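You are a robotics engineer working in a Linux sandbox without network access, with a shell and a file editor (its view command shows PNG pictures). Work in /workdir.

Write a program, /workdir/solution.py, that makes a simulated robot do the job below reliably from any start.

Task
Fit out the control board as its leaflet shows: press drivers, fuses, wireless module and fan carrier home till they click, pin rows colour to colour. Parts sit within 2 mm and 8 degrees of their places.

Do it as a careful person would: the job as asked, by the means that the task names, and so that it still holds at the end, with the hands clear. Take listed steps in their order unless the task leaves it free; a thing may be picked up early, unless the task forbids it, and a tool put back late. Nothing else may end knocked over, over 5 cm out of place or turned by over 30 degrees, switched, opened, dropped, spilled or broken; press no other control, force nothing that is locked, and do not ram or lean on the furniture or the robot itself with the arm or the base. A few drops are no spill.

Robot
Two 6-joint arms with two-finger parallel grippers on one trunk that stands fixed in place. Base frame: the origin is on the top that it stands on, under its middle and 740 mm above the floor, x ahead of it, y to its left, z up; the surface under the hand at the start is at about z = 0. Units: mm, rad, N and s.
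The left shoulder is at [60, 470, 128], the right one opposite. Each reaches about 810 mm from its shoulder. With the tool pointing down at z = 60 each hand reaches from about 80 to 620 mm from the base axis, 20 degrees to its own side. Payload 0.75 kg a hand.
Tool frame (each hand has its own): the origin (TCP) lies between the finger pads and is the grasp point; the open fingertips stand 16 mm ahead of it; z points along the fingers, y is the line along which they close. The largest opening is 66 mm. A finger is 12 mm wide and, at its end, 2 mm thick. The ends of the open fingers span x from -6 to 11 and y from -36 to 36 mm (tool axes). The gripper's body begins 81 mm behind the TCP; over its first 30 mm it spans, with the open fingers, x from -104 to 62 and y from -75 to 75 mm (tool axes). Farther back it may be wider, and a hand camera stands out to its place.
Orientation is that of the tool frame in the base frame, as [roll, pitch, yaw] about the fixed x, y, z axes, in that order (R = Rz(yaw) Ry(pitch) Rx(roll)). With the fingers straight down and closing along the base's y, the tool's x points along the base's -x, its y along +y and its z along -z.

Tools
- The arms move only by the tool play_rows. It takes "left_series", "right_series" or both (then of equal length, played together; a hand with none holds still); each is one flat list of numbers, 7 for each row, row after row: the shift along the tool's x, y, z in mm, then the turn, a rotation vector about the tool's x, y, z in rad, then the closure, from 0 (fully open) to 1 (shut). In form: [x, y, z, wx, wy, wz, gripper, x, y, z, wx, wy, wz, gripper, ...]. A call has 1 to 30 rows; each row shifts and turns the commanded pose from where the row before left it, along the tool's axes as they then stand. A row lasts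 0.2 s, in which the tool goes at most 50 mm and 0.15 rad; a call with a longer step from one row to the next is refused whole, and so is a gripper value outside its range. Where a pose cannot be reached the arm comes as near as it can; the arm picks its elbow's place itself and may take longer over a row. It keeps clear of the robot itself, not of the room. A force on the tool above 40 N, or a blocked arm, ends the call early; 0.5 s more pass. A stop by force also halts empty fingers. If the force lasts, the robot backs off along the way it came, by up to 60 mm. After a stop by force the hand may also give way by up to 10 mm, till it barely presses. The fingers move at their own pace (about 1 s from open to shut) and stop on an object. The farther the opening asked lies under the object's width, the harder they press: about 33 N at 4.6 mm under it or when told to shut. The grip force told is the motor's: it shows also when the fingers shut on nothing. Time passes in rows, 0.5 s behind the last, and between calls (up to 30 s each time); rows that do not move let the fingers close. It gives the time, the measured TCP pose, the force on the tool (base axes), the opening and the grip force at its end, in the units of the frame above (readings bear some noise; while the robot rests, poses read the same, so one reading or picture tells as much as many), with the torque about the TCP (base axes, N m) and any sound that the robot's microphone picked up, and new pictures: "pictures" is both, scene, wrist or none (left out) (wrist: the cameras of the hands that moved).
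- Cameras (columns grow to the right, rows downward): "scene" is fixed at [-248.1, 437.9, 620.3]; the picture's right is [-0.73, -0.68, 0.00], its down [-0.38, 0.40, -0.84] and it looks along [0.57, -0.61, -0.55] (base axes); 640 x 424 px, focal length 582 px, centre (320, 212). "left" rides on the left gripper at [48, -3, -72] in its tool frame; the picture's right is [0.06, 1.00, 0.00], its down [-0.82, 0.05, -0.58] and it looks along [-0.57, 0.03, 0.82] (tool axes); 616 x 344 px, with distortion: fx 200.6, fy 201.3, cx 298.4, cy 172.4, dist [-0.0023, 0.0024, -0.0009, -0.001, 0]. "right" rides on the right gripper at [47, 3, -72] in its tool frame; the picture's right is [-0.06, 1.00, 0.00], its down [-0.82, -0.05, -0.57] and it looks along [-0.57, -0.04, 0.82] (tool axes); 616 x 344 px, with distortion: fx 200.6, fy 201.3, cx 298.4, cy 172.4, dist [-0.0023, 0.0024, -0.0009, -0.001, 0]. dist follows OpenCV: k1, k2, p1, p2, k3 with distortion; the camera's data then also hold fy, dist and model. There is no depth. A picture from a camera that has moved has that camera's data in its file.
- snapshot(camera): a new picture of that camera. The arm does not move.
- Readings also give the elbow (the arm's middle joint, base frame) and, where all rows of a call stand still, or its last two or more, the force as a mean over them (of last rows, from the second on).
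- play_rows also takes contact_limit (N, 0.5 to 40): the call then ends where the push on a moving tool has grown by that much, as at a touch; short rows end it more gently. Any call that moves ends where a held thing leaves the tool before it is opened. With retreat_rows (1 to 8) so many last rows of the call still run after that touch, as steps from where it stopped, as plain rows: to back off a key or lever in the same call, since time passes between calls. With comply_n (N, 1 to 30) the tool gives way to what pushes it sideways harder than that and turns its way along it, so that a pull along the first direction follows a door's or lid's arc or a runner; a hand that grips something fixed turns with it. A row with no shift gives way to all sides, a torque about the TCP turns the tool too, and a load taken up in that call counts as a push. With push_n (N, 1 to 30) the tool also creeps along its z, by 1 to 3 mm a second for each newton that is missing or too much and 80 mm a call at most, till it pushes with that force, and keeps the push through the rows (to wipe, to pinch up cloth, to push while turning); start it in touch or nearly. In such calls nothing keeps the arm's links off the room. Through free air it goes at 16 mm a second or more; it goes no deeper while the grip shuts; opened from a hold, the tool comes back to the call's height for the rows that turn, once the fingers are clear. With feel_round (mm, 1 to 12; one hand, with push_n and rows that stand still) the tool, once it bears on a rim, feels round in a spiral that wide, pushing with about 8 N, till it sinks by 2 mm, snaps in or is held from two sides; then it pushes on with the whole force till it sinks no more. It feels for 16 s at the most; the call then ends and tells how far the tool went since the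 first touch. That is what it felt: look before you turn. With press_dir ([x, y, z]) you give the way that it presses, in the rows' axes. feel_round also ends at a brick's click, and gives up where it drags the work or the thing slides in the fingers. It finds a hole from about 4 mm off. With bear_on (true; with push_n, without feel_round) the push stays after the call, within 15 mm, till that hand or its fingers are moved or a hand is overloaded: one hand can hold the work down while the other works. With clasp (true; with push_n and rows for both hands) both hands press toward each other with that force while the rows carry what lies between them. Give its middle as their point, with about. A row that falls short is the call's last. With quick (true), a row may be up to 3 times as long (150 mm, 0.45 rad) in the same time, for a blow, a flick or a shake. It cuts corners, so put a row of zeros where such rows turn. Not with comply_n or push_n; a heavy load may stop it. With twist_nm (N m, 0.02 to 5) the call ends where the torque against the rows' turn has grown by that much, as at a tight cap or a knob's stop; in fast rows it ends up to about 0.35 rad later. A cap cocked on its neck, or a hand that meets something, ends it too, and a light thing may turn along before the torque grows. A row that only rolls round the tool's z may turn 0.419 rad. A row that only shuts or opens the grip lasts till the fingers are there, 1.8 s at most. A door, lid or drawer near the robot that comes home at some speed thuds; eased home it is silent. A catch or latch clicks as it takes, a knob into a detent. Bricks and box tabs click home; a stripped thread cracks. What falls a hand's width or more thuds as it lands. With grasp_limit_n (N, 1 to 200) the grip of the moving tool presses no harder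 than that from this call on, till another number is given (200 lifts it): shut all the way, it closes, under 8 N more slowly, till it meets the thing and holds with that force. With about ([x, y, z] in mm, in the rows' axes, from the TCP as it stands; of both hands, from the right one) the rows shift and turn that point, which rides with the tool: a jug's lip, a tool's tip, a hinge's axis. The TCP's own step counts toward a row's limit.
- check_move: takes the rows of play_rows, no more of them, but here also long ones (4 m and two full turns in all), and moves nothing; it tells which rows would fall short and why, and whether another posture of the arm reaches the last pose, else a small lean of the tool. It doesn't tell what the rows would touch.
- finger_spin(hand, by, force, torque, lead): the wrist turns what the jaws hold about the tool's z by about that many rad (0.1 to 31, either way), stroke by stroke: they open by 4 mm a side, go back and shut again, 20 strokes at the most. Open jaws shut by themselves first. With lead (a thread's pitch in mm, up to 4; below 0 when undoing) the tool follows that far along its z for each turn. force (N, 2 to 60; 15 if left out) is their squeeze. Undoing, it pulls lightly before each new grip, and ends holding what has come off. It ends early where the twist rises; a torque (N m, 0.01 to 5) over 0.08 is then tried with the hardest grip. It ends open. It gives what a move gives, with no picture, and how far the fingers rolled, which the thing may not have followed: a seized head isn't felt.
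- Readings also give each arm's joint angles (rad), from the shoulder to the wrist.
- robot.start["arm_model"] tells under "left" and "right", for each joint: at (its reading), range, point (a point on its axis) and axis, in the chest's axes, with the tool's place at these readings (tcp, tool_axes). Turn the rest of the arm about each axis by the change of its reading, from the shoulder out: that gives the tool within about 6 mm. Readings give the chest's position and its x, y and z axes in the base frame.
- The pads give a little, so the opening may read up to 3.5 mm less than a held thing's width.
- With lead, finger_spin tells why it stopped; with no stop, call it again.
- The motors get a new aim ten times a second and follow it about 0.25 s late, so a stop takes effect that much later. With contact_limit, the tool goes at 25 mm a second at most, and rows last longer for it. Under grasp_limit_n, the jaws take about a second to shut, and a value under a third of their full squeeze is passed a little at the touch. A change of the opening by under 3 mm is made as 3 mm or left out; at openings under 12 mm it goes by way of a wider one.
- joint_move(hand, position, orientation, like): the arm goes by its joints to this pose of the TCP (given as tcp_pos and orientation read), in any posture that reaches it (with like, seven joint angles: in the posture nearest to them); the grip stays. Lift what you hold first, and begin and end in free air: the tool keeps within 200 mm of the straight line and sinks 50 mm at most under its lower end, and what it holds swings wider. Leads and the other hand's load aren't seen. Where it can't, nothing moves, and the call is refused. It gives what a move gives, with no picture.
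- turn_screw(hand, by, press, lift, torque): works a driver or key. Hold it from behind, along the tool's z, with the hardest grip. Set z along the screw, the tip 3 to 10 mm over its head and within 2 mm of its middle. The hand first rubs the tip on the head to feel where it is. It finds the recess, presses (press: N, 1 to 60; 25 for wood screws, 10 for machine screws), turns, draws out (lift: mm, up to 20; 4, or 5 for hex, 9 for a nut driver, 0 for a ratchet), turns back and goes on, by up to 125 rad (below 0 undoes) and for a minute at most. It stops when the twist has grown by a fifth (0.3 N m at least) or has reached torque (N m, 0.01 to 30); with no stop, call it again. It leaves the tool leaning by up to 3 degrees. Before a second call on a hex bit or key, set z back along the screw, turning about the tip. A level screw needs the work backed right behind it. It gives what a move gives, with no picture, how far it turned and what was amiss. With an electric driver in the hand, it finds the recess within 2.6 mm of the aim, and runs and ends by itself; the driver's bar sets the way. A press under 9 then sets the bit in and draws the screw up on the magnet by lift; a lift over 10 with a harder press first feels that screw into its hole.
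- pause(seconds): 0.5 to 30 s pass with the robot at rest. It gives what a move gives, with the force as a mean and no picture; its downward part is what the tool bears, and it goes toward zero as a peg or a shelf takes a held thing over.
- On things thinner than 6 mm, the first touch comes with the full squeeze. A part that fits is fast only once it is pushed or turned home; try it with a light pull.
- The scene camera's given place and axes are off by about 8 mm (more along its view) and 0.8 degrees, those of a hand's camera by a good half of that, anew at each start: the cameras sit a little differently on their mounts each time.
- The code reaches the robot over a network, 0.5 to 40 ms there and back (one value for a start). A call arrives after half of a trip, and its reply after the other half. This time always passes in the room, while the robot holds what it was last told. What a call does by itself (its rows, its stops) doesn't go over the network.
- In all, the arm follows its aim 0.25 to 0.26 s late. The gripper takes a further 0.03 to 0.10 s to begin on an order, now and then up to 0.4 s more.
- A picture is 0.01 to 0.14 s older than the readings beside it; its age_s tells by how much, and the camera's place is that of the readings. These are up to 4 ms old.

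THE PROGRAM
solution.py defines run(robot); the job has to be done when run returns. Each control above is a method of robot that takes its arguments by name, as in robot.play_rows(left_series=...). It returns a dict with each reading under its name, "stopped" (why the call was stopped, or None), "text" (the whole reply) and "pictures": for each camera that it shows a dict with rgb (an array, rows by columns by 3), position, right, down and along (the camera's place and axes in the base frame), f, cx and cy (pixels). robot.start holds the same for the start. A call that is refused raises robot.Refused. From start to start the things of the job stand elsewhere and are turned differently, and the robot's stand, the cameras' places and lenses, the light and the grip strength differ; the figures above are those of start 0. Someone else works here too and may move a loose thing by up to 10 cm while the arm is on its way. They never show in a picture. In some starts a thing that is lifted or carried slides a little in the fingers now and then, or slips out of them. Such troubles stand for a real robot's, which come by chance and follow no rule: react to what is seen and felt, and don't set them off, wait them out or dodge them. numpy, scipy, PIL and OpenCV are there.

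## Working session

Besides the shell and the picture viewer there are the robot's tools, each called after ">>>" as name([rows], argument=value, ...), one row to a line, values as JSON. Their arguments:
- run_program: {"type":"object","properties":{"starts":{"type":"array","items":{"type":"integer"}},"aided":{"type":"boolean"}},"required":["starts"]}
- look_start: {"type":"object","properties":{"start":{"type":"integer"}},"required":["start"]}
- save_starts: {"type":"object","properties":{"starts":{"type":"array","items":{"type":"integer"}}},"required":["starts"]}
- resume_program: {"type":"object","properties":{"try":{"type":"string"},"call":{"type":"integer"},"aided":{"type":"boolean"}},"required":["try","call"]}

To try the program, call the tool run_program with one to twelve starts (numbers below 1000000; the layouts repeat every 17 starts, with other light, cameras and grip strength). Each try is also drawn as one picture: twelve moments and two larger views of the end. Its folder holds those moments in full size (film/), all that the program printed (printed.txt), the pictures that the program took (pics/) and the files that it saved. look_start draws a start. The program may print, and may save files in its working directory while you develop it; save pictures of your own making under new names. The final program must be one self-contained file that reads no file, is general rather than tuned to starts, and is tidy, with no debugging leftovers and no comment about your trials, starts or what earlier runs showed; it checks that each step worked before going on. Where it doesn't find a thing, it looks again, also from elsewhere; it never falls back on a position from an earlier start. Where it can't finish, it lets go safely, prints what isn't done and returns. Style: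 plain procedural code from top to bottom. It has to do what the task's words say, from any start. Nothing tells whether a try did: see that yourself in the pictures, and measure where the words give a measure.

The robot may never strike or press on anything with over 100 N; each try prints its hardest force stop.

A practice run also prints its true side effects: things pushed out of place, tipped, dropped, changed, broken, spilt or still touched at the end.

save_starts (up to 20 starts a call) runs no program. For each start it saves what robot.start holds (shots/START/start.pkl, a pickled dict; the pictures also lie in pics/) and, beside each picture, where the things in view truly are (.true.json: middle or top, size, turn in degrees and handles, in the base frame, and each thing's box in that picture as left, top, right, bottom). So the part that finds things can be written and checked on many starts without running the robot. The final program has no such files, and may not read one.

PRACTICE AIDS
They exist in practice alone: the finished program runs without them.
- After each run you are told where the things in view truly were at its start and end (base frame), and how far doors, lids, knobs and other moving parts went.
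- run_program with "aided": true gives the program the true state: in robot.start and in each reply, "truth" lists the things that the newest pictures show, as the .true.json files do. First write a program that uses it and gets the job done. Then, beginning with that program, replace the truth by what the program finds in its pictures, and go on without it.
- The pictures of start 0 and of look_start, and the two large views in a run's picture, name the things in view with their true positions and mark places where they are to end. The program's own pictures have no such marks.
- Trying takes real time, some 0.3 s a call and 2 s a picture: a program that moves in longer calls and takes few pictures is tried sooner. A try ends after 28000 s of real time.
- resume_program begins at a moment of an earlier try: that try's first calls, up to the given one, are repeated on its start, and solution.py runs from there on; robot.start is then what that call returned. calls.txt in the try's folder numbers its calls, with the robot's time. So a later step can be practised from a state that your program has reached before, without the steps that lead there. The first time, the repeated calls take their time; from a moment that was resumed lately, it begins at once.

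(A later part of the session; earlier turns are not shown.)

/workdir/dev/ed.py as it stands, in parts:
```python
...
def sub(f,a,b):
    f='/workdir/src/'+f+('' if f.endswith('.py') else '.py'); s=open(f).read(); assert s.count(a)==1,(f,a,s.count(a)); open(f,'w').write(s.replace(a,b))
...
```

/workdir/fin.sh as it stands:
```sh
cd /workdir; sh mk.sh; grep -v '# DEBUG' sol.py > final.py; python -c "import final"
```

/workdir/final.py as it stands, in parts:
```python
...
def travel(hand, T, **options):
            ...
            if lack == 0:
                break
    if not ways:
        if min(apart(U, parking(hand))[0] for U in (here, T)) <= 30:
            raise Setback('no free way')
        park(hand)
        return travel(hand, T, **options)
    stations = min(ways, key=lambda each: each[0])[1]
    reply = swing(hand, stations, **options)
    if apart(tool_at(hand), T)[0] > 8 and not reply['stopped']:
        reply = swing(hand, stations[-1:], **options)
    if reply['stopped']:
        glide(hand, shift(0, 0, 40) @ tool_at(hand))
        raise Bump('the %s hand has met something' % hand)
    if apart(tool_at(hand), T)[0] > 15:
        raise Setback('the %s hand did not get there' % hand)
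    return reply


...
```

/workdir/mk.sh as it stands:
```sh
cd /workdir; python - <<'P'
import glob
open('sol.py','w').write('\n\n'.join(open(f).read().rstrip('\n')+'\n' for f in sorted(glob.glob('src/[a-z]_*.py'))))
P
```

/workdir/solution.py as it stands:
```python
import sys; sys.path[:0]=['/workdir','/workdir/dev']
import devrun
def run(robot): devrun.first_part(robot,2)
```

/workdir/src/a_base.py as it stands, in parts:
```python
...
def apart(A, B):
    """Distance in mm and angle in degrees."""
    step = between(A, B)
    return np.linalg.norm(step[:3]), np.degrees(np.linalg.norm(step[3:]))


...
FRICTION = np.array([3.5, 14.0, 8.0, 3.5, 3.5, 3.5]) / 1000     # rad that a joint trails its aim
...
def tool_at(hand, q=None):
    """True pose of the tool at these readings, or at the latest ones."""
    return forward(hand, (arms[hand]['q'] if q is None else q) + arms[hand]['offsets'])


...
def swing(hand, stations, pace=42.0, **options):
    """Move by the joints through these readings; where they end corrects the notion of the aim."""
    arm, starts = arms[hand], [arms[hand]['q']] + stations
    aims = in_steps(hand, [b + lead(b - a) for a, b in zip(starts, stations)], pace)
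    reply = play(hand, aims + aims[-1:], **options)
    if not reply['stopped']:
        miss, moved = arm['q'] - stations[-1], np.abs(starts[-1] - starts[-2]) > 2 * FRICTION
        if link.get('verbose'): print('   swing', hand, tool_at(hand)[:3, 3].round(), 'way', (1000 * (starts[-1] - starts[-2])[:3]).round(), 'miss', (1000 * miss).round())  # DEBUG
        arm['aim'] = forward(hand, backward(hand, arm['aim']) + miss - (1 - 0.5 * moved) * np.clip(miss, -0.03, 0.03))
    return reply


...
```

```bash
cd /workdir; for s in 3455 3437; do echo "## $s"; sed -n '/^== driver X/,$p' runs/053_start$s/dev.txt | grep "swing left\|^==\|grip left\|^   at\|^driver" | sed 's/\. /  /g; s/  */ /g' | cut -c1-120 | head -34; done
```

```text
## 3455
== driver X 1 call 23 cpu 42
 swing left [191 -82 54.] way [ 542 357 -465.] miss [ 1 -2 15 -6 -10 -3.]
 grip left pass 0 3.5 5 [ 0 0 -1.] [206 -83 20.]
 swing left [206 -84 82.] way [-147 53 -245.] miss [ 2 15 -19 -2 10 7.]
 grip left pass 0 3.5 5 [-0 -0 -1.] [207 -83 20.]
 swing left [207 -81 39.] way [ -3 -17 147.] miss [-1 13 6 0 -2 -1.]
 swing left [207 -82 42.] way [ 1 -13 -6.] miss [ 0 13 -4 -6 4 1.]
 grip left pass 0 3.5 5 [-0 -0 -1.] [207 -83 20.]
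 swing left [207 -81 40.] way [ -1 -13 4.] miss [ 1 8 10 -5 -7 3.]
 swing left [207 -84 42.] way [-1 -8 -1.] miss [ 1 8 -4 -1 -4 1.]
 swing left [206 -82 18.] way [-1 8 57.] miss [ 1 5 -2 -0 5 2.]
 at [-0.69 0.02 -1.64 -0 0 0 ] [-5.7 21.5 -0.4]
 swing left [207 -82 58.] way [ 0 -5 -66.] miss [-1 14 4 -2 -4 -0.]
 swing left [240 7 68.] way [-388 -555 1269.] miss [ -1 8 3 11 3 -14.]
 swing left [249 36 89.] way [-33 -40 22.] miss [-3 1 4 7 5 -4.]
 swing left [199 331 203.] way [ -68 -826 175.] miss [ -6 -21 4 7 -4 -2.]
== driver Y 1 call 61 cpu 48
 swing left [215 139 55.] way [309 568 48.] miss [ 6 5 1 -3 -2 7.]
 grip left pass 0 2.0 5 [ 0 -0 -1.] [226 125 20.]
 swing left [226 124 84.] way [ 33 167 -386.] miss [ 4 6 -5 -4 3 4.]
 grip left pass 0 2.0 5 [ 0 -0 -1.] [226 125 20.]
 swing left [227 126 47.] way [-4 54 59.] miss [-2 -1 3 -0 0 -1.]
 swing left [226 125 20.] way [ 2 52 29.] miss [ 0 -1 3 2 -2 -3.]
 at [0.6 0.34 0.16 0 0 0 ] [ 1.7 -1.4 4.8]
 swing left [226 125 62.] way [ 0 -38 -31.] miss [-2 7 0 4 -1 -7.]
 swing left [236 9 67.] way [ 0 27 8.] miss [ 1 -4 3 2 3 -5.]
 swing left [244 38 81.] way [-33 -41 23.] miss [ 1 6 -3 -9 8 16.]
 swing left [200 332 201.] way [ -76 -831 157.] miss [-15 -17 9 9 -9 -9.]
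## 3437
== driver X 1 call 23 cpu 40
 swing left [163 73 56.] way [ 92 -266 630.] miss [ 2 6 3 -1 -5 -0.]
 grip left pass 0 2.0 5 [ 0 0 -1.] [139 61 19.]
 swing left [139 60 86.] way [ 218 39 -211.] miss [ 3 -2 -2 -9 -1 8.]
 grip left pass 0 2.0 5 [-0 -0 -1.] [139 61 20.]
 swing left [140 60 49.] way [-4 54 57.] miss [-1 -2 -3 -0 2 3.]
 swing left [139 62 20.] way [ 1 50 34.] miss [-1 -4 6 1 -5 2.]
 at [-0.57 -0.51 -0.18 -0 0 -0 ] [ 2 -1.5 5 ]
 swing left [140 63 60.] way [ 0 -35 -31.] miss [-1 9 2 -2 -3 -5.]
 swing left [176 9 68.] way [ 16 79 -72.] miss [ 1 -6 -1 0 3 3.]
 swing left [187 37 85.] way [-33 -47 27.] miss [ -4 5 -4 -20 3 17.]
 swing left [199 331 199.] way [-209 -737 25.] miss [-18 -14 12 15 -11 -18.]
== driver Y 1 call 52 cpu 46
 swing left [379 26 54.] way [ 253 1118 -821.] miss [ 3 12 -4 7 5 2.]
 grip left pass 0 2.0 5 [-0 0 -1.] [402 9 20.]
 swing left [404 9 81.] way [ -91 349 -783.] miss [ -2 23 -30 3 15 -0.]
 grip left pass 0 2.1 5 [ 0 -0 -1.] [403 9 20.]
 swing left [401 9 33.] way [ 2 -25 158.] miss [ 1 36 -19 -0 10 3.]
 swing left [401 11 34.] way [ -1 -36 19.] miss [-1 19 10 -1 -7 -3.]
 grip left pass 0 2.1 5 [ 0 -0 -1.] [402 9 20.]
 swing left [403 9 44.] way [ 1 -24 -2.] miss [-0 9 -5 -2 2 -2.]
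 swing left [402 10 21.] way [ 0 7 68.] miss [-0 -4 6 0 -1 0.]
 at [ 0.2 -0.49 -0.59 -0 -0 0 ] [-3.8 3.3 1.6]
 swing left [401 9 61.] way [ -0 -5 -65.] miss [ 0 8 -1 1 -2 -2.]
 swing left [179 12 70.] way [ 0 29 8.] miss [ -4 -15 4 -4 0 -12.]
 swing left [188 42 87.] way [-33 -47 27.] miss [ -4 -1 2 -11 3 9.]
 swing left [198 333 201.] way [-202 -718 2.] miss [-19 -18 8 13 2 -16.]
```

```bash
cd /workdir/dev; python - <<'P'
from ed import *
sub('a_base.py',"""        miss, moved = arm['q'] - stations[-1], np.abs(starts[-1] - starts[-2]) > 2 * FRICTION
""","""        miss = arm['q'] - stations[-1]
        telling = (np.abs(starts[-1] - starts[-2]) > 2 * FRICTION) | (np.abs(miss) > 0.018)
""")
sub('a_base.py',"(1 - 0.5 * moved)","(1 - 0.5 * telling)")
sub('f_plan.py',"""    reply = swing(hand, stations, **options)
    if apart(tool_at(hand), T)[0] > 8 and not reply['stopped']:
        reply = swing(hand, stations[-1:], **options)
""","""    reply = swing(hand, stations, **options)
    for allowed in (8, 12):
        if apart(tool_at(hand), T)[0] > allowed and not reply['stopped']:
            reply = swing(hand, stations[-1:], **options)
""")
P
cd /workdir; sh fin.sh; diff final_052.py final.py; cp dev_solution.py solution.py; sed -i 's/link\[.hook.\]=hook; sol.run(R)/link["hook"]=hook; link["verbose"]=True; sol.run(R)/' dev/devrun.py; grep -n verbose dev/devrun.py | cut -c1-60
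```

```text
223,224c223,225
<         miss, moved = arm['q'] - stations[-1], np.abs(starts[-1] - starts[-2]) > 2 * FRICTION
<         arm['aim'] = forward(hand, backward(hand, arm['aim']) + miss - (1 - 0.5 * moved) * np.clip(miss, -0.03, 0.03))
---
>         miss = arm['q'] - stations[-1]
>         telling = (np.abs(starts[-1] - starts[-2]) > 2 * FRICTION) | (np.abs(miss) > 0.018)
>         arm['aim'] = forward(hand, backward(hand, arm['aim']) + miss - (1 - 0.5 * telling) * np.clip(miss, -0.03, 0.03))
1300,1301c1301,1303
<     if apart(tool_at(hand), T)[0] > 8 and not reply['stopped']:
<         reply = swing(hand, stations[-1:], **options)
---
>     for allowed in (8, 12):
>         if apart(tool_at(hand), T)[0] > allowed and not reply['stopped']:
>             reply = swing(hand, stations[-1:], **options)
20:    import cases; R=Logged(robot); cases.install(R,'cases
87:    R=Logged(robot); link['hook']=hook; begin(R); build_m
```

>>> run_program(starts=[3455,3454,3437], aided=true)

```text
start 3455: the program ran to its end; ended at 1002 s after 427 calls; force stops 1, the hardest at 44 N; side effects: none; picture: runs/054_start3455/film.png
truly, at the start (base frame, mm): blue motor driver middle [224.0, 124.0, 7.0], turned -169.0 degrees; blue motor driver middle [211.0, -82.0, 7.0], turned -87.0 degrees; blue motor driver middle [301.0, -241.0, 10.0], turned -63.0 degrees; gold motor driver middle [420.0, -204.0, 7.0], turned 97.0 degrees; red fuse middle [391.0, -65.0, 4.0], turned 91.0 degrees; yellow fuse middle [383.0, -8.0, 3.0], turned -173.0 degrees; wireless module middle [430.0, 216.0, 7.0], turned -149.0 degrees; fan carrier middle [158.0, -245.0, 24.0], turned 114.0 degrees; spare gear middle [331.0, 284.0, 25.0], turned -90.0 degrees;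 cover nut middle [331.0, 429.0, 97.0], turned -90.0 degrees; board leaflet middle [601.0, -43.0, 133.0], turned -93.0 degrees; stripped gear middle [331.0, 463.0, 68.0], turned -84.0 degrees; extruder cover middle [331.0, 474.0, 85.0], turned -90.0 degrees; cover nut middle [331.0, 519.0, 97.0], turned -90.0 degrees
truly, at the end (base frame, mm): red fuse middle [304.0, -74.0, 23.0], turned 90.0 degrees; yellow fuse middle [304.0, -110.0, 23.0], turned -90.0 degrees; wireless module middle [305.0, -172.0, 21.0], turned -89.0 degrees; fan carrier middle [349.0, -126.0, 32.0], turned -90.0 degrees; cover nut middle [331.0, 429.0, 97.0], turned -90.0 degrees; extruder cover middle [331.0, 474.0, 85.0], turned -90.0 degrees; spare gear middle [331.0, 284.0, 25.0], turned -90.0 degrees; stripped gear middle [331.0, 463.0, 68.0], turned -84.0 degrees

start 3454: the program ran to its end; ended at 833 s after 322 calls; force stops 0; side effects: none; picture: runs/054_start3454/film.png
truly, at the start (base frame, mm): blue motor driver middle [413.0, 16.0, 7.0], turned 66.0 degrees; blue motor driver middle [152.0, 54.0, 7.0], turned -49.0 degrees; blue motor driver middle [411.0, 101.0, 7.0], turned 135.0 degrees; gold motor driver middle [137.0, -88.0, 7.0], turned 76.0 degrees; red fuse middle [206.0, 170.0, 3.0], turned 74.0 degrees; yellow fuse middle [311.0, -69.0, 9.0], turned 42.0 degrees; wireless module middle [336.0, 10.0, 11.0], turned 126.0 degrees; fan carrier middle [387.0, -164.0, 24.0], turned -73.0 degrees; spare gear middle [281.0, 234.0, 25.0], turned -90.0 degrees; cover nut middle [281.0, 379.0, 97.0], turned -90.0 degrees; extruder cover middle [281.0, 424.0, 85.0], turned -90.0 degrees; stripped gear middle [281.0, 413.0, 68.0], turned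 -84.0 degrees; board leaflet middle [570.0, -143.0, 133.0], turned -88.0 degrees; extruder leaflet middle [585.0, 424.0, 133.0], turned -90.0 degrees
truly, at the end (base frame, mm): blue motor driver middle [299.0, -159.0, 25.0], turned -90.0 degrees; red fuse middle [254.0, -124.0, 23.0], turned 90.0 degrees; yellow fuse middle [254.0, -160.0, 23.0], turned -90.0 degrees; wireless module middle [255.0, -222.0, 21.0], turned -90.0 degrees; fan carrier middle [299.0, -176.0, 32.0], turned 90.0 degrees; extruder cover middle [281.0, 424.0, 85.0], turned -90.0 degrees; stripped gear middle [281.0, 413.0, 68.0], turned -84.0 degrees; spare gear middle [281.0, 234.0, 25.0], turned -90.0 degrees; extruder leaflet middle [585.0, 424.0, 133.0], turned -90.0 degrees; board leaflet middle [570.0, -143.0, 133.0], turned -88.0 degrees

start 3437: the program ran to its end; ended at 935 s after 382 calls; force stops 0; side effects: none; picture: runs/054_start3437/film.png
truly, at the start (base frame, mm): blue motor driver middle [413.0, 15.0, 7.0], turned 66.0 degrees; blue motor driver middle [152.0, 54.0, 7.0], turned -49.0 degrees; blue motor driver middle [411.0, 101.0, 7.0], turned 135.0 degrees; gold motor driver middle [137.0, -88.0, 7.0], turned 76.0 degrees; red fuse middle [206.0, 170.0, 3.0], turned 74.0 degrees; yellow fuse middle [311.0, -69.0, 9.0], turned 42.0 degrees; wireless module middle [336.0, 10.0, 11.0], turned 126.0 degrees; fan carrier middle [387.0, -164.0, 24.0], turned -73.0 degrees; spare gear middle [281.0, 234.0, 25.0], turned -90.0 degrees; board leaflet middle [570.0, -143.0, 133.0], turned -88.0 degrees; extruder leaflet middle [585.0, 424.0, 133.0], turned -90.0 degrees
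truly, at the end (base frame, mm): blue motor driver middle [299.0, -159.0, 25.0], turned -90.0 degrees; red fuse middle [254.0, -124.0, 23.0], turned 90.0 degrees; yellow fuse middle [254.0, -160.0, 23.0], turned -90.0 degrees; wireless module middle [255.0, -222.0, 21.0], turned -90.0 degrees; fan carrier middle [299.0, -176.0, 32.0], turned 90.0 degrees; cover nut middle [281.0, 378.0, 97.0], turned -90.0 degrees; extruder cover middle [281.0, 424.0, 85.0], turned -90.0 degrees; spare gear middle [281.0, 234.0, 25.0], turned -90.0 degrees; extruder leaflet middle [585.0, 424.0, 133.0], turned -90.0 degrees; board leaflet middle [570.0, -143.0, 133.0], turned -88.0 degrees
```

```bash
cd /workdir; for s in 3455 3454 3437; do echo "## $s"; grep "^==\|^[a-z0-9].*: \|not done\|all parts\|passed its limit" runs/054_start$s/dev.txt | cut -c1-100 | tr '\n' ';' | sed 's/ cpu [0-9]*//g; s/   */ /g'; echo; grep "^   at" runs/054_start$s/dev.txt | sed 's/\] \[.*//; s/  */ /g' | cut -d' ' -f3-6 | tr '\n' ';'; echo; done; sed -n '/^== wireless module 0/,/^== fan/p' runs/054_start3455/dev.txt | grep -v "swing\|^   carrier\|^   board\|relocate" | cut -c1-130 | head -70
```

```text
## 3455
== driver X 0 call 23;driver X: it slipped from the right hand;== driver X 1 call 36;== driver Y 0 call 82;== driver Z 0 call 114;== driver E 0 call 166;driver E: the driver E is not where it was;== driver E 1 call 184;== 10 A fuse 0 call 228;== 20 A fuse 0 call 276;== wireless module 0 call 313; STOPPED right stopped in row 6 (right hand): the force on the tool passed its limit at 44 N (the ;wireless module: it sits badly in the fingers;== wireless module 1 call 379;== fan carrier 0 call 404;== fan carrier 0 call 410;all parts are home;
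[-0.13 -0.12 -1.15 0.01;[-0.05 0.49 -0.54 0.;[ 0.31 -0.54 0.23;[-1.42 -0.29 -0.56 -0.;[-0.04 0.4 -0.55 0.01;[-0.35 0.09 0.27 -0.;[ 0.09 -0.04 -0.17;[-0.22 -0.74 -0.16 0.;[ 0.09 -0.15 0.02;[-1.19 0.3 -0.02 -0.;[0.11 0.27 0.73 0.;[-0.33 0.4 0.39 0.;[-0.01 -0.64 0.79 0.;[-0.25 0.16 0.63 -0.;
## 3454
== driver X 0 call 23;== driver Y 0 call 53;== driver Z 0 call 90;== driver E 0 call 124;driver E: the driver E is not where it was;== driver E 1 call 128;== 10 A fuse 0 call 169;== 20 A fuse 0 call 200;== wireless module 0 call 256;wireless module: the grip missed;== wireless module 1 call 268;== fan carrier 0 call 297;== fan carrier 0 call 302;all parts are home;
[ 0.6 0.69 -0.24;[-0.59 0.41 -2.77 -0.01;[ 0.95 0.16 0.44;[ 0.71 -0.08 -0.12;[-0.21 -0.31 -0.11 -0.;[ 1.79 -0.16 0.17;[ 1.7 -0.04 -3.17;[-0.74 -0.23 0.66 0.;[-0.85 0.76 0.93 0.01;
## 3437
== driver X 0 call 23;== driver Y 0 call 55;== driver Z 0 call 95;== driver E 0 call 127;== 10 A fuse 0 call 163;== 20 A fuse 0 call 196;== wireless module 0 call 228;wireless module: it does not go in;== wireless module 1 call 328;== fan carrier 0 call 353;== fan carrier 0 call 360;all parts are home;
[ 0.06 0.04 0.21;[ 0.68 0.79 -1.09;[ 0.44 0.02 0.09;[ 0.25 -1.37 3.84;[ 0.51 0.38 0.08;[ 1.55 -0.16 0.21;[-1.09 0.69 1.75 -0.;[ 1.76 -0.32 -0.47;[-0.35 0.64 -0.74 0.;
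== wireless module 0 call 313 cpu 110
   grip left seat 1 1.0 5 [-0. -0. -1.] [427. 213.  24.]
   grip left seat 1 1.0 5 [ 0.  0. -1.] [427. 212.  24.]
   at [0.11 0.27 0.73 0.   0.02 0.  ] [-7.5  7.4 -0.7]
   gap left 19.4 20.2 33.2 [-8.4  6.8 -0.1]
   set down left [235.   0.   6.] [-0.01  0.01 -1.  ]
   grip right seat 0 0.0 5 [-0.  0. -1.] [232.  -2.  24.]
   grip right seat 0 0.1 5 [ 0.  0. -1.] [231.  -1.  24.]
   at [-0.33  0.4   0.39  0.    0.    0.  ] [3.  2.1 5.3]
   gap right 24.3 25.4 33.3 [-0.9 -3.9  6.6]
   sure 431 25 490
   load right [ 0.  -0.  -0.5] [ 0.2 -1.2 -0.4] gap 24.3
   load right [ 0.1 -0.1 -0.1] [-0.1  1.   0.1] gap 24.3
   load right [ 0.2 -0.  -0.2] [-0.1  1.1  0.1] gap 24.3
   over [-0.    0.54  6.59  0.41 -0.2  -0.21]
   STOPPED right stopped in row 5 (right hand): it sank and bears again, or is held from two sides; the commanded pose is now the 
   push 20 [': [-1.6, -0.2, -5.0]'] [0.3 0.4 1.9] 24.3
   now [ 0.3  -0.25 -0.25  0.71 -0.78  1.31]
   push 25 [] [ -6.4 -10.8  29.3] 24.3
   STOPPED right stopped in row 1 (right hand): the force on the tool changed by as much as was asked; the commanded pose now lies
   eased [-1.8 -1.2 -1.5]
   now [ 0.24 -0.3  -0.13  1.37 -1.27  1.31]
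   sure 947 14 569
   load right [ 0.   0.  -0.6] [-0.3 -2.1  0.5] gap 24.3
   over [-0.75 -0.07  7.4   0.22 -0.11  0.06]
   push 20 ['h: [0.2, -0.2, -3.7]'] [ 7.2  7.8 14.1] 24.3
   STOPPED right stopped in row 1 (right hand): the force on the tool changed by as much as was asked; the commanded pose now lies
   eased [-1.1 -2.   1.2]
   now [ 0.54 -0.25  0.35  0.96 -0.46 -0.52]
   STOPPED right stopped in row 6 (right hand): the force on the tool passed its limit at 44 N (the readings are from after the st
   push 25 [] [-0.8 -0.4  3.9] 24.3
   now [ 0.54 -0.2   0.46  1.37 -0.72 -0.47]
   sure 1529 15 589
   load right [ 0.2 -0.1 -0.4] [ 0.2 -0.1 -0. ] gap 24.3
wireless module: it sits badly in the fingers
   set down right [235.   0.   6.] [-0.07  0.   -1.  ]
== wireless module 1 call 379 cpu 119
   grip right seat 0 0.0 5 [-0. -0. -1.] [239.  -0.  24.]
   grip right seat 0 0.0 5 [-0. -0. -1.] [239.  -0.  24.]
   at [-0.01 -0.64  0.79  0.    0.    0.  ] [ -6.1 -12.5  -1.2]
   gap right 24.3 25.4 33.3 [ -6.  -11.9   0. ]
   sure 795 23 459
   load right [-0.2 -0.  -0.8] [ 0.1 -0.7 -0.2] gap 24.3
   load right [ 0.4 -0.1 -0.3] [-0.2  1.7 -0.1] gap 24.3
   load right [ 0.1 -0.1 -0.1] [-0.2  0.9  0.1] gap 24.3
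   over [-0.65 -0.02  6.05 -0.01  0.11  0.49]
   HEARD ['heard: snap']
   STOPPED right stopped in row 5 (right hand): it sank and bears again, or is held from two sides; the commanded pose is now the 
   push 20 [': [-0.1, -0.3, -4.9]'] [0.  1.2 0.9] 24.3
   now [-0.19 -0.05 -1.13  0.89 -0.32  0.74]
== fan carrier 0 call 404 cpu 122
```

```bash
cd /workdir; sed -n '/^== wireless module 0/,/^== fan/p' runs/054_start3437/dev.txt | grep -v "swing\|^   carrier\|^   board\|relocate\|STOPPED\|eased\|sure" | cut -c1-100 | head -60; grep -n "module" src/b_models.py | head; sed -n '/def module/,/^def /p' src/b_models.py
```

```text
== wireless module 0 call 228 cpu 72
   grip right seat 0 3.5 5 [-0.46  0.23 -0.86] [338.   4.  25.]
   grip right seat 0 3.6 5 [-0.49  0.24 -0.83] [337.   2.  25.]
   grip right seat 0 3.5 5 [-0.49  0.24 -0.84] [337.   2.  25.]
   at [-1.09  0.69  1.75 -0.    0.    0.01] [15.8 15.6 -1.4]
   gap right 24.4 25.4 27.9 [4.2 5.7 0.6]
   load right [ 0.  -0.2 -0.1] [-0.2 -0.8  0.2] gap 24.4
   load right [ 0.2 -0.  -0.3] [-0.2  1.3  0.1] gap 24.4
   load right [ 0.1 -0.  -0.3] [-0.1  0.9 -0. ] gap 24.4
   over [ 0.39  0.32  7.4   0.49  0.21 -0.05]
   push 20 [': [-0.5, -0.2, -3.1]'] [-3.1 -1.4  8.3] 24.4
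   now [ 0.24 -0.49  0.5   0.95  0.23  0.32]
   push 25 [] [-1.9 -2.5 27.3] 24.4
   now [ 0.32 -0.43  0.43  1.19  0.04  0.43]
   load right [-0.2  0.  -0.1] [0.  0.2 0.2] gap 24.4
   over [-0.3   0.79  8.28  0.59  0.51 -0.26]
   push 20 ['h: [0.2, -0.1, -3.4]'] [ 2.9  9.5 17.4] 24.4
   now [ 0.21 -0.47  0.32  0.9   0.44 -0.65]
   push 25 [] [-2.3 -1.6 28.5] 24.4
   now [ 0.16 -0.42  0.25  1.13  0.3  -0.56]
   load right [-0.2  0.  -0.2] [-0.1 -0.4  0.2] gap 24.4
   load right [ 0.2 -0.  -0.2] [-0.2  1.4 -0.1] gap 24.4
   load right [ 0.  -0.  -0.4] [-0.1  0.1 -0.1] gap 24.4
   over [ 0.07  0.28  7.28  0.02 -0.03  0.6 ]
   push 20 [': [-0.2, -0.2, -3.5]'] [-3.9 -7.7  9.9] 24.4
   now [ 0.22 -0.6   0.41  0.33  0.41  0.7 ]
   push 25 [] [-4.1 -7.  29.1] 24.4
   now [ 0.36 -0.61  0.41  0.11  0.29  1.03]
   load right [-0.1  0.  -0.1] [ 0.1  0.5 -0.1] gap 24.4
   over [ 0.22  0.61  6.83  0.11  0.45 -0.99]
   push 20 ['h: [0.0, -0.3, -3.4]'] [0.1 1.2 3.6] 24.4
   now [ 0.53 -0.46  0.31  0.69  0.39 -0.45]
   push 25 [] [-2.1 -1.4 29.4] 24.4
   now [ 0.57 -0.4   0.32  0.98  0.25 -0.37]
   load right [-0.3 -0.   0.1] [-0.1 -0.1 -0. ] gap 24.4
   load right [ 0.1 -0.  -0.4] [ 0.   1.1 -0.2] gap 24.4
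   load right [ 0.1 -0.  -0.4] [-0.1  0.4 -0.1] gap 24.4
   over [0.96 0.21 7.16 0.08 0.13 0.04]
   push 20 [': [-0.6, -0.2, -3.9]'] [-1.   9.8 13.1] 24.4
   now [ 0.42 -0.43  0.23  0.36  0.25  0.47]
   push 25 [] [-2.9 -1.9 27.1] 24.4
   now [ 0.34 -0.47  0.21  0.71  0.18  0.53]
wireless module: it does not go in
   set down right [175.   0.   6.] [ 0.25 -0.41 -0.88]
== wireless module 1 call 328 cpu 83
   grip right seat 0 0.0 5 [-0. -0. -1.] [178.  -3.  24.]
   grip right seat 0 0.0 5 [-0.  0. -1.] [177.  -3.  24.]
   at [ 1.76 -0.32 -0.47  0.01 -0.01 -0.  ] [ 0.  -1.7  2.5]
   gap right 24.4 25.4 28.2 [-3.  -8.9  1.7]
   load right [-0.8  0.   0.3] [ 0.4  0.3 -0.2] gap 24.4
   load right [ 0.3  0.  -0.3] [-0.3  0.8 -0.1] gap 24.4
   load right [ 0.2  0.  -0.2] [-0.4  0.3 -0. ] gap 24.4
   over [-1.43 -0.23  6.44  0.33 -0.26  0.1 ]
   HEARD ['heard: snap']
   push 20 ['h: [1.0, -0.7, -6.0]'] [0.2 1.1 2.7] 24.4
   now [ 0.09 -0.25 -1.92  0.49 -0.6   0.33]
== fan carrier 0 call 353 cpu 86
21:        'wireless module': ('module', -26.3, -46.1, SOCKET_TOP), 'fan carrier': ('carrier', 17.55, 0, 16.5)}
76:def module_shape():
def module_shape():
    return [blocks(WHITE, 0, 8.9, 25.4, 2.3, 0, 2.8), blocks(BLACK, 0, -8.9, 25.4, 2.3, 0, 2.8),
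            blocks(NAVY, 0, 0, 25.4, 20.2, 2.8, 4.4), blocks(WHITE, 0, 8.9, 25.4, 2.35, 4.4, 4.95),
            blocks(BLACK, 0, -8.9, 25.4, 2.35, 4.4, 4.95), blocks(STEEL, -3.2, 0, 16, 13.6, 4.4, 8.35),
            blocks(STEEL, 9.1, 0, 5.5, 14, 4.4, 4.45), blocks(BRASS, spaced(10, 2.54), both(8.9), 0.7, 0.7, -6, 0)]


def fuse_shape(colour):
```

```bash
cd /workdir; sh fin.sh && cp final.py solution.py && cp final.py final_055.py; grep -n "verbose\|DEBUG\|open(\|pickle\|truth" solution.py; md5sum solution.py
```

```text
eb472bb72f8fb17de2aecf3ac1598255  solution.py
```

>>> run_program(starts=[3457,3458,3459,3460,3461,3462])

```text
start 3457: the program ran to its end; ended at 627 s after 268 calls; force stops 0; side effects: none; picture: runs/055_start3457/film.png
truly, at the start (base frame, mm): blue motor driver middle [251.0, 3.0, 7.0], turned -107.0 degrees; blue motor driver middle [195.0, -98.0, 7.0], turned 139.0 degrees; blue motor driver middle [449.0, 103.0, 7.0], turned -29.0 degrees; gold motor driver middle [425.0, -14.0, 7.0], turned -63.0 degrees; red fuse middle [277.0, 93.0, 4.0], turned -104.0 degrees; yellow fuse middle [471.0, 56.0, 3.0], turned 70.0 degrees; wireless module middle [432.0, -144.0, 7.0], turned -171.0 degrees; fan carrier middle [270.0, -272.0, 24.0], turned -27.0 degrees; spare gear middle [331.0, 284.0, 25.0], turned -90.0 degrees; cover nut middle [331.0, 429.0, 97.0], turned -90.0 degrees; board leaflet middle [621.0, -166.0, 133.0], turned -92.0 degrees; extruder cover middle [331.0, 474.0, 85.0], turned -90.0 degrees; stripped gear middle [331.0, 463.0, 68.0], turned -84.0 degrees; cover nut middle [331.0, 519.0, 97.0], turned -90.0 degrees
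truly, at the end (base frame, mm): red fuse middle [304.0, -74.0, 23.0], turned 90.0 degrees; yellow fuse middle [304.0, -110.0, 23.0], turned 90.0 degrees; wireless module middle [306.0, -172.0, 21.0], turned -90.0 degrees; fan carrier middle [348.0, -126.0, 33.0], turned 90.0 degrees; cover nut middle [331.0, 429.0, 97.0], turned -90.0 degrees; extruder cover middle [331.0, 474.0, 85.0], turned -90.0 degrees; spare gear middle [331.0, 284.0, 25.0], turned -90.0 degrees; stripped gear middle [331.0, 463.0, 68.0], turned -84.0 degrees
all parts are home

start 3458: the program ran to its end; ended at 691 s after 316 calls; force stops 0; side effects: none; picture: runs/055_start3458/film.png
truly, at the start (base frame, mm): blue motor driver middle [556.0, 102.0, 7.0], turned -119.0 degrees; blue motor driver middle [338.0, 7.0, 7.0], turned 152.0 degrees; blue motor driver middle [242.0, -64.0, 7.0], turned 18.0 degrees; gold motor driver middle [456.0, 108.0, 7.0], turned -19.0 degrees; red fuse middle [226.0, -15.0, 3.0], turned 170.0 degrees; yellow fuse middle [209.0, 185.0, 3.0], turned -82.0 degrees; wireless module middle [461.0, -135.0, 7.0], turned -12.0 degrees; fan carrier middle [171.0, -46.0, 24.0], turned 86.0 degrees; spare gear middle [331.0, 284.0, 25.0], turned -90.0 degrees; board leaflet middle [614.0, -158.0, 133.0], turned -87.0 degrees; cover nut middle [331.0, 429.0, 97.0], turned -90.0 degrees; stripped gear middle [331.0, 463.0, 68.0], turned -84.0 degrees; extruder cover middle [331.0, 474.0, 85.0], turned -90.0 degrees
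truly, at the end (base frame, mm): blue motor driver middle [349.0, -75.0, 25.0], turned -90.0 degrees; red fuse middle [304.0, -74.0, 23.0], turned 90.0 degrees; yellow fuse middle [304.0, -110.0, 23.0], turned 90.0 degrees; wireless module middle [306.0, -172.0, 21.0], turned -90.0 degrees; fan carrier middle [349.0, -126.0, 32.0], turned 90.0 degrees
all parts are home

start 3459: the program ran to its end; ended at 643 s after 303 calls; force stops 0; side effects: none; picture: runs/055_start3459/film.png
truly, at the start (base frame, mm): blue motor driver middle [312.0, 40.0, 11.0], turned -56.0 degrees; blue motor driver middle [175.0, 244.0, 7.0], turned 86.0 degrees; blue motor driver middle [310.0, -17.0, 8.0], turned -179.0 degrees; gold motor driver middle [425.0, 66.0, 7.0], turned -135.0 degrees; red fuse middle [164.0, -58.0, 3.0], turned -139.0 degrees; yellow fuse middle [396.0, -92.0, 5.0], turned 2.0 degrees; wireless module middle [202.0, -102.0, 7.0], turned -11.0 degrees; fan carrier middle [388.0, -323.0, 24.0], turned -167.0 degrees; spare gear middle [331.0, 284.0, 25.0], turned -90.0 degrees; board leaflet middle [635.0, -106.0, 133.0], turned -90.0 degrees; cover nut middle [331.0, 429.0, 97.0], turned -90.0 degrees; extruder cover middle [331.0, 474.0, 85.0], turned -90.0 degrees
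truly, at the end (base frame, mm): blue motor driver middle [349.0, -75.0, 25.0], turned -91.0 degrees; red fuse middle [304.0, -74.0, 23.0], turned 90.0 degrees; yellow fuse middle [304.0, -110.0, 23.0], turned 90.0 degrees; wireless module middle [306.0, -172.0, 21.0], turned -90.0 degrees; fan carrier middle [349.0, -126.0, 32.0], turned -90.0 degrees; cover nut middle [331.0, 429.0, 97.0], turned -90.0 degrees; extruder cover middle [331.0, 474.0, 85.0], turned -90.0 degrees; spare gear middle [331.0, 284.0, 25.0], turned -90.0 degrees; stripped gear middle [331.0, 463.0, 68.0], turned -84.0 degrees; cover nut middle [331.0, 519.0, 97.0], turned -90.0 degrees
all parts are home

start 3460: the program ran to its end; ended at 758 s after 331 calls; force stops 0; side effects: none; picture: runs/055_start3460/film.png
truly, at the start (base frame, mm): blue motor driver middle [421.0, 214.0, 7.0], turned 64.0 degrees; blue motor driver middle [191.0, -95.0, 7.0], turned 8.0 degrees; blue motor driver middle [162.0, 20.0, 7.0], turned 158.0 degrees; gold motor driver middle [293.0, 17.0, 10.0], turned -127.0 degrees; red fuse middle [116.0, 74.0, 3.0], turned 73.0 degrees; yellow fuse middle [217.0, 25.0, 3.0], turned -131.0 degrees; wireless module middle [474.0, 88.0, 7.0], turned 94.0 degrees; fan carrier middle [221.0, -325.0, 24.0], turned -36.0 degrees; spare gear middle [331.0, 284.0, 25.0], turned -90.0 degrees; board leaflet middle [544.0, -203.0, 133.0], turned -97.0 degrees; cover nut middle [331.0, 428.0, 97.0], turned -90.0 degrees; extruder cover middle [331.0, 474.0, 85.0], turned -90.0 degrees; stripped gear middle [331.0, 463.0, 68.0], turned -84.0 degrees; cover nut middle [331.0, 518.0, 97.0], turned -90.0 degrees
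truly, at the end (base frame, mm): blue motor driver middle [349.0, -76.0, 25.0], turned -90.0 degrees; gold motor driver middle [349.0, -178.0, 25.0], turned -90.0 degrees; red fuse middle [304.0, -74.0, 23.0], turned 90.0 degrees; yellow fuse middle [304.0, -110.0, 23.0], turned 90.0 degrees; wireless module middle [305.0, -172.0, 21.0], turned -90.0 degrees; fan carrier middle [349.0, -126.0, 32.0], turned -90.0 degrees; extruder cover middle [331.0, 474.0, 85.0], turned -90.0 degrees; spare gear middle [331.0, 284.0, 25.0], turned -90.0 degrees; board leaflet middle [544.0, -203.0, 133.0], turned -97.0 degrees
fan carrier: it slipped from the right hand
all parts are home

start 3461: the program ran to its end; ended at 675 s after 309 calls; force stops 0; side effects: none; picture: runs/055_start3461/film.png
truly, at the start (base frame, mm): blue motor driver middle [175.0, -140.0, 7.0], turned -111.0 degrees; blue motor driver middle [442.0, -158.0, 7.0], turned 15.0 degrees; blue motor driver middle [459.0, 51.0, 7.0], turned 95.0 degrees; gold motor driver middle [151.0, -20.0, 7.0], turned -89.0 degrees; red fuse middle [242.0, -54.0, 3.0], turned -49.0 degrees; yellow fuse middle [236.0, 6.0, 3.0], turned 95.0 degrees; wireless module middle [424.0, -41.0, 7.0], turned 65.0 degrees; fan carrier middle [322.0, -360.0, 24.0], turned -167.0 degrees; spare gear middle [331.0, 284.0, 25.0], turned -90.0 degrees; board leaflet middle [594.0, -47.0, 133.0], turned -88.0 degrees; stripped gear middle [331.0, 463.0, 68.0], turned -84.0 degrees; extruder cover middle [331.0, 474.0, 85.0], turned -90.0 degrees
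truly, at the end (base frame, mm): red fuse middle [304.0, -74.0, 23.0], turned 90.0 degrees; yellow fuse middle [304.0, -110.0, 23.0], turned 90.0 degrees; wireless module middle [306.0, -172.0, 21.0], turned -90.0 degrees; fan carrier middle [349.0, -126.0, 32.0], turned -90.0 degrees
all parts are home

start 3462: the program ran to its end; ended at 648 s after 298 calls; force stops 0; side effects: none; picture: runs/055_start3462/film.png
truly, at the start (base frame, mm): blue motor driver middle [179.0, -75.0, 7.0], turned -132.0 degrees; blue motor driver middle [241.0, 4.0, 7.0], turned 14.0 degrees; blue motor driver middle [219.0, 91.0, 7.0], turned 28.0 degrees; gold motor driver middle [431.0, 132.0, 7.0], turned -57.0 degrees; red fuse middle [399.0, 8.0, 3.0], turned -154.0 degrees; yellow fuse middle [506.0, 82.0, 3.0], turned 108.0 degrees; wireless module middle [238.0, -42.0, 7.0], turned 130.0 degrees; fan carrier middle [431.0, -228.0, 24.0], turned -113.0 degrees; spare gear middle [331.0, 284.0, 25.0], turned -90.0 degrees; board leaflet middle [608.0, -204.0, 133.0], turned -89.0 degrees; cover nut middle [331.0, 428.0, 97.0], turned -90.0 degrees; extruder cover middle [331.0, 474.0, 85.0], turned -90.0 degrees; stripped gear middle [331.0, 463.0, 68.0], turned -84.0 degrees
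truly, at the end (base frame, mm): red fuse middle [304.0, -74.0, 23.0], turned 90.0 degrees; yellow fuse middle [304.0, -110.0, 23.0], turned 90.0 degrees; wireless module middle [305.0, -172.0, 21.0], turned -90.0 degrees; fan carrier middle [349.0, -126.0, 32.0], turned -90.0 degrees; cover nut middle [331.0, 428.0, 97.0], turned -90.0 degrees; extruder cover middle [331.0, 474.0, 85.0], turned -90.0 degrees; stripped gear middle [331.0, 463.0, 68.0], turned -84.0 degrees; spare gear middle [331.0, 284.0, 25.0], turned -90.0 degrees; cover nut middle [331.0, 518.0, 97.0], turned -90.0 degrees; board leaflet middle [608.0, -204.0, 133.0], turned -89.0 degrees
all parts are home
```

>>> run_program(starts=[3463,3464,3465,3466,3467,3468])

```text
start 3463: the program ran to its end; ended at 667 s after 304 calls; force stops 0; side effects: none; picture: runs/056_start3463/film.png
truly, at the start (base frame, mm): blue motor driver middle [471.0, -138.0, 7.0], turned 65.0 degrees; blue motor driver middle [451.0, 173.0, 7.0], turned -91.0 degrees; blue motor driver middle [378.0, -46.0, 7.0], turned 168.0 degrees; gold motor driver middle [264.0, 34.0, 7.0], turned 134.0 degrees; red fuse middle [224.0, 93.0, 3.0], turned -46.0 degrees; yellow fuse middle [499.0, 107.0, 3.0], turned -137.0 degrees; wireless module middle [435.0, -226.0, 7.0], turned 77.0 degrees; fan carrier middle [202.0, -187.0, 24.0], turned -60.0 degrees; spare gear middle [331.0, 234.0, 25.0], turned -90.0 degrees; board leaflet middle [615.0, -245.0, 133.0], turned -87.0 degrees; cover nut middle [331.0, 379.0, 97.0], turned -90.0 degrees; extruder cover middle [331.0, 424.0, 85.0], turned -90.0 degrees
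truly, at the end (base frame, mm): red fuse middle [304.0, -124.0, 23.0], turned 90.0 degrees; yellow fuse middle [304.0, -160.0, 23.0], turned 90.0 degrees; wireless module middle [306.0, -222.0, 21.0], turned -90.0 degrees; fan carrier middle [349.0, -176.0, 32.0], turned 90.0 degrees; spare gear middle [331.0, 234.0, 25.0], turned -90.0 degrees; board leaflet middle [615.0, -245.0, 133.0], turned -87.0 degrees
all parts are home

start 3464: the program ran to its end; ended at 715 s after 323 calls; force stops 0; side effects: none; picture: runs/056_start3464/film.png
truly, at the start (base frame, mm): blue motor driver middle [99.0, 72.0, 7.0], turned 105.0 degrees; blue motor driver middle [260.0, 31.0, 7.0], turned 168.0 degrees; blue motor driver middle [435.0, -229.0, 7.0], turned -29.0 degrees; gold motor driver middle [259.0, 251.0, 7.0], turned -169.0 degrees; red fuse middle [438.0, 8.0, 3.0], turned -72.0 degrees; yellow fuse middle [219.0, -123.0, 3.0], turned 118.0 degrees; wireless module middle [390.0, 186.0, 9.0], turned -108.0 degrees; fan carrier middle [285.0, -318.0, 24.0], turned 17.0 degrees; board leaflet middle [593.0, -142.0, 133.0], turned -92.0 degrees; spare gear middle [331.0, 284.0, 25.0], turned -90.0 degrees; cover nut middle [331.0, 428.0, 97.0], turned -90.0 degrees; extruder cover middle [331.0, 474.0, 85.0], turned -90.0 degrees; stripped gear middle [331.0, 463.0, 68.0], turned -84.0 degrees; cover nut middle [331.0, 518.0, 97.0], turned -90.0 degrees
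truly, at the end (base frame, mm): red fuse middle [304.0, -75.0, 23.0], turned 90.0 degrees; yellow fuse middle [304.0, -110.0, 23.0], turned 90.0 degrees; wireless module middle [306.0, -173.0, 21.0], turned -90.0 degrees; fan carrier middle [349.0, -126.0, 32.0], turned 90.0 degrees; cover nut middle [331.0, 428.0, 97.0], turned -90.0 degrees; extruder cover middle [331.0, 474.0, 85.0], turned -90.0 degrees; spare gear middle [331.0, 284.0, 25.0], turned -90.0 degrees; stripped gear middle [331.0, 463.0, 68.0], turned -84.0 degrees; cover nut middle [331.0, 518.0, 97.0], turned -90.0 degrees; board leaflet middle [593.0, -142.0, 133.0], turned -92.0 degrees
all parts are home

start 3465: the program ran to its end; ended at 737 s after 324 calls; force stops 1, the hardest at 48 N; side effects: none; picture: runs/056_start3465/film.png
truly, at the start (base frame, mm): blue motor driver middle [266.0, -71.0, 11.0], turned 80.0 degrees; blue motor driver middle [404.0, -138.0, 7.0], turned 44.0 degrees; blue motor driver middle [372.0, -233.0, 7.0], turned 102.0 degrees; gold motor driver middle [286.0, -35.0, 17.0], turned -39.0 degrees; red fuse middle [149.0, -277.0, 3.0], turned -147.0 degrees; yellow fuse middle [379.0, 21.0, 3.0], turned -108.0 degrees; wireless module middle [117.0, -219.0, 7.0], turned 51.0 degrees; fan carrier middle [333.0, -482.0, 24.0], turned -91.0 degrees; extruder cover middle [281.0, 374.0, 85.0], turned -90.0 degrees; cover nut middle [281.0, 329.0, 97.0], turned -90.0 degrees; extruder leaflet middle [585.0, 374.0, 133.0], turned -90.0 degrees; board leaflet middle [557.0, -237.0, 133.0], turned -84.0 degrees; spare gear middle [281.0, 184.0, 25.0], turned -90.0 degrees
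truly, at the end (base frame, mm): red fuse middle [254.0, -174.0, 23.0], turned 90.0 degrees; yellow fuse middle [254.0, -210.0, 23.0], turned 90.0 degrees; wireless module middle [256.0, -272.0, 21.0], turned -90.0 degrees; fan carrier middle [299.0, -226.0, 32.0], turned 90.0 degrees; cover nut middle [281.0, 329.0, 97.0], turned -90.0 degrees; extruder cover middle [281.0, 374.0, 85.0], turned -90.0 degrees; spare gear middle [281.0, 184.0, 25.0], turned -90.0 degrees; board leaflet middle [557.0, -237.0, 133.0], turned -84.0 degrees; extruder leaflet middle [585.0, 374.0, 133.0], turned -90.0 degrees
driver X: the driver X is not where it was
all parts are home

start 3466: the program ran to its end; ended at 932 s after 395 calls; force stops 0; side effects: none; picture: runs/056_start3466/film.png
truly, at the start (base frame, mm): blue motor driver middle [325.0, 212.0, 7.0], turned -155.0 degrees; blue motor driver middle [155.0, 74.0, 7.0], turned -69.0 degrees; blue motor driver middle [241.0, -211.0, 7.0], turned -163.0 degrees; gold motor driver middle [425.0, 5.0, 7.0], turned -113.0 degrees; red fuse middle [426.0, 139.0, 3.0], turned 119.0 degrees; yellow fuse middle [243.0, 151.0, 3.0], turned -150.0 degrees; wireless module middle [418.0, -170.0, 7.0], turned -43.0 degrees; fan carrier middle [296.0, -374.0, 24.0], turned -99.0 degrees; spare gear middle [331.0, 284.0, 25.0], turned -90.0 degrees; board leaflet middle [598.0, -66.0, 133.0], turned -89.0 degrees; cover nut middle [331.0, 429.0, 97.0], turned -90.0 degrees; stripped gear middle [331.0, 463.0, 68.0], turned -84.0 degrees; extruder cover middle [331.0, 474.0, 85.0], turned -90.0 degrees; cover nut middle [331.0, 519.0, 97.0], turned -90.0 degrees
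truly, at the end (base frame, mm): red fuse middle [304.0, -74.0, 23.0], turned 90.0 degrees; yellow fuse middle [304.0, -110.0, 23.0], turned 90.0 degrees; wireless module middle [306.0, -172.0, 21.0], turned -90.0 degrees; fan carrier middle [349.0, -126.0, 32.0], turned -90.0 degrees; cover nut middle [331.0, 429.0, 97.0], turned -90.0 degrees; extruder cover middle [331.0, 474.0, 85.0], turned -90.0 degrees; spare gear middle [331.0, 284.0, 25.0], turned -90.0 degrees; stripped gear middle [331.0, 463.0, 68.0], turned -84.0 degrees; cover nut middle [331.0, 519.0, 97.0], turned -90.0 degrees
driver Y: the driver Y is not where it was
wireless module: it slipped from the right hand
fan carrier: it slipped from the right hand
all parts are home

start 3467: the program ran to its end; ended at 668 s after 278 calls; force stops 0; side effects: none; picture: runs/056_start3467/film.png
truly, at the start (base frame, mm): blue motor driver middle [395.0, 241.0, 7.0], turned 172.0 degrees; blue motor driver middle [197.0, 53.0, 7.0], turned -159.0 degrees; gold motor driver middle [449.0, 182.0, 7.0], turned 177.0 degrees; red fuse middle [359.0, -31.0, 3.0], turned 31.0 degrees; yellow fuse middle [368.0, 74.0, 3.0], turned -116.0 degrees; wireless module middle [379.0, -116.0, 7.0], turned -30.0 degrees; fan carrier middle [292.0, -217.0, 24.0], turned -19.0 degrees; spare gear middle [281.0, 234.0, 25.0], turned -90.0 degrees; board leaflet middle [534.0, -212.0, 133.0], turned -90.0 degrees; cover nut middle [281.0, 379.0, 97.0], turned -90.0 degrees; stripped gear middle [281.0, 413.0, 68.0], turned -84.0 degrees; extruder cover middle [281.0, 424.0, 85.0], turned -90.0 degrees; cover nut middle [281.0, 469.0, 97.0], turned -90.0 degrees; extruder leaflet middle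 [585.0, 424.0, 133.0], turned -90.0 degrees
truly, at the end (base frame, mm): red fuse middle [254.0, -124.0, 23.0], turned 90.0 degrees; yellow fuse middle [254.0, -160.0, 23.0], turned 90.0 degrees; wireless module middle [256.0, -222.0, 21.0], turned -90.0 degrees; fan carrier middle [299.0, -176.0, 32.0], turned 90.0 degrees; cover nut middle [281.0, 379.0, 97.0], turned -90.0 degrees; extruder cover middle [281.0, 424.0, 85.0], turned -90.0 degrees; stripped gear middle [281.0, 413.0, 68.0], turned -84.0 degrees; cover nut middle [281.0, 469.0, 97.0], turned -90.0 degrees; spare gear middle [281.0, 234.0, 25.0], turned -90.0 degrees; board leaflet middle [534.0, -212.0, 133.0], turned -90.0 degrees; extruder leaflet middle [585.0, 424.0, 133.0], turned -90.0 degrees
driver Y: the driver Y is not where it was
all parts are home

start 3468: the program ran to its end; ended at 627 s after 279 calls; force stops 0; side effects: none; picture: runs/056_start3468/film.png
truly, at the start (base frame, mm): blue motor driver middle [349.0, 172.0, 7.0], turned 131.0 degrees; blue motor driver middle [338.0, 102.0, 12.0], turned 83.0 degrees; blue motor driver middle [422.0, 72.0, 7.0], turned 20.0 degrees; gold motor driver middle [379.0, -125.0, 7.0], turned 155.0 degrees; red fuse middle [151.0, 50.0, 3.0], turned 58.0 degrees; yellow fuse middle [380.0, 122.0, 3.0], turned -27.0 degrees; wireless module middle [369.0, -2.0, 7.0], turned -88.0 degrees; fan carrier middle [307.0, -359.0, 24.0], turned 28.0 degrees; spare gear middle [281.0, 234.0, 25.0], turned -90.0 degrees; board leaflet middle [568.0, -167.0, 133.0], turned -87.0 degrees; cover nut middle [281.0, 378.0, 97.0], turned -90.0 degrees; extruder cover middle [281.0, 424.0, 85.0], turned -90.0 degrees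; stripped gear middle [281.0, 413.0, 68.0], turned -84.0 degrees; extruder leaflet middle [585.0, 424.0, 133.0], turned -90.0 degrees
truly, at the end (base frame, mm): blue motor driver middle [299.0, -159.0, 25.0], turned -90.0 degrees; red fuse middle [254.0, -124.0, 23.0], turned 90.0 degrees; yellow fuse middle [254.0, -160.0, 23.0], turned 90.0 degrees; wireless module middle [255.0, -222.0, 21.0], turned -90.0 degrees; fan carrier middle [299.0, -176.0, 32.0], turned 90.0 degrees; cover nut middle [281.0, 378.0, 97.0], turned -90.0 degrees; extruder cover middle [281.0, 424.0, 85.0], turned -90.0 degrees; spare gear middle [281.0, 234.0, 25.0], turned -90.0 degrees; extruder leaflet middle [585.0, 424.0, 133.0], turned -90.0 degrees; board leaflet middle [568.0, -167.0, 133.0], turned -87.0 degrees
all parts are home
```

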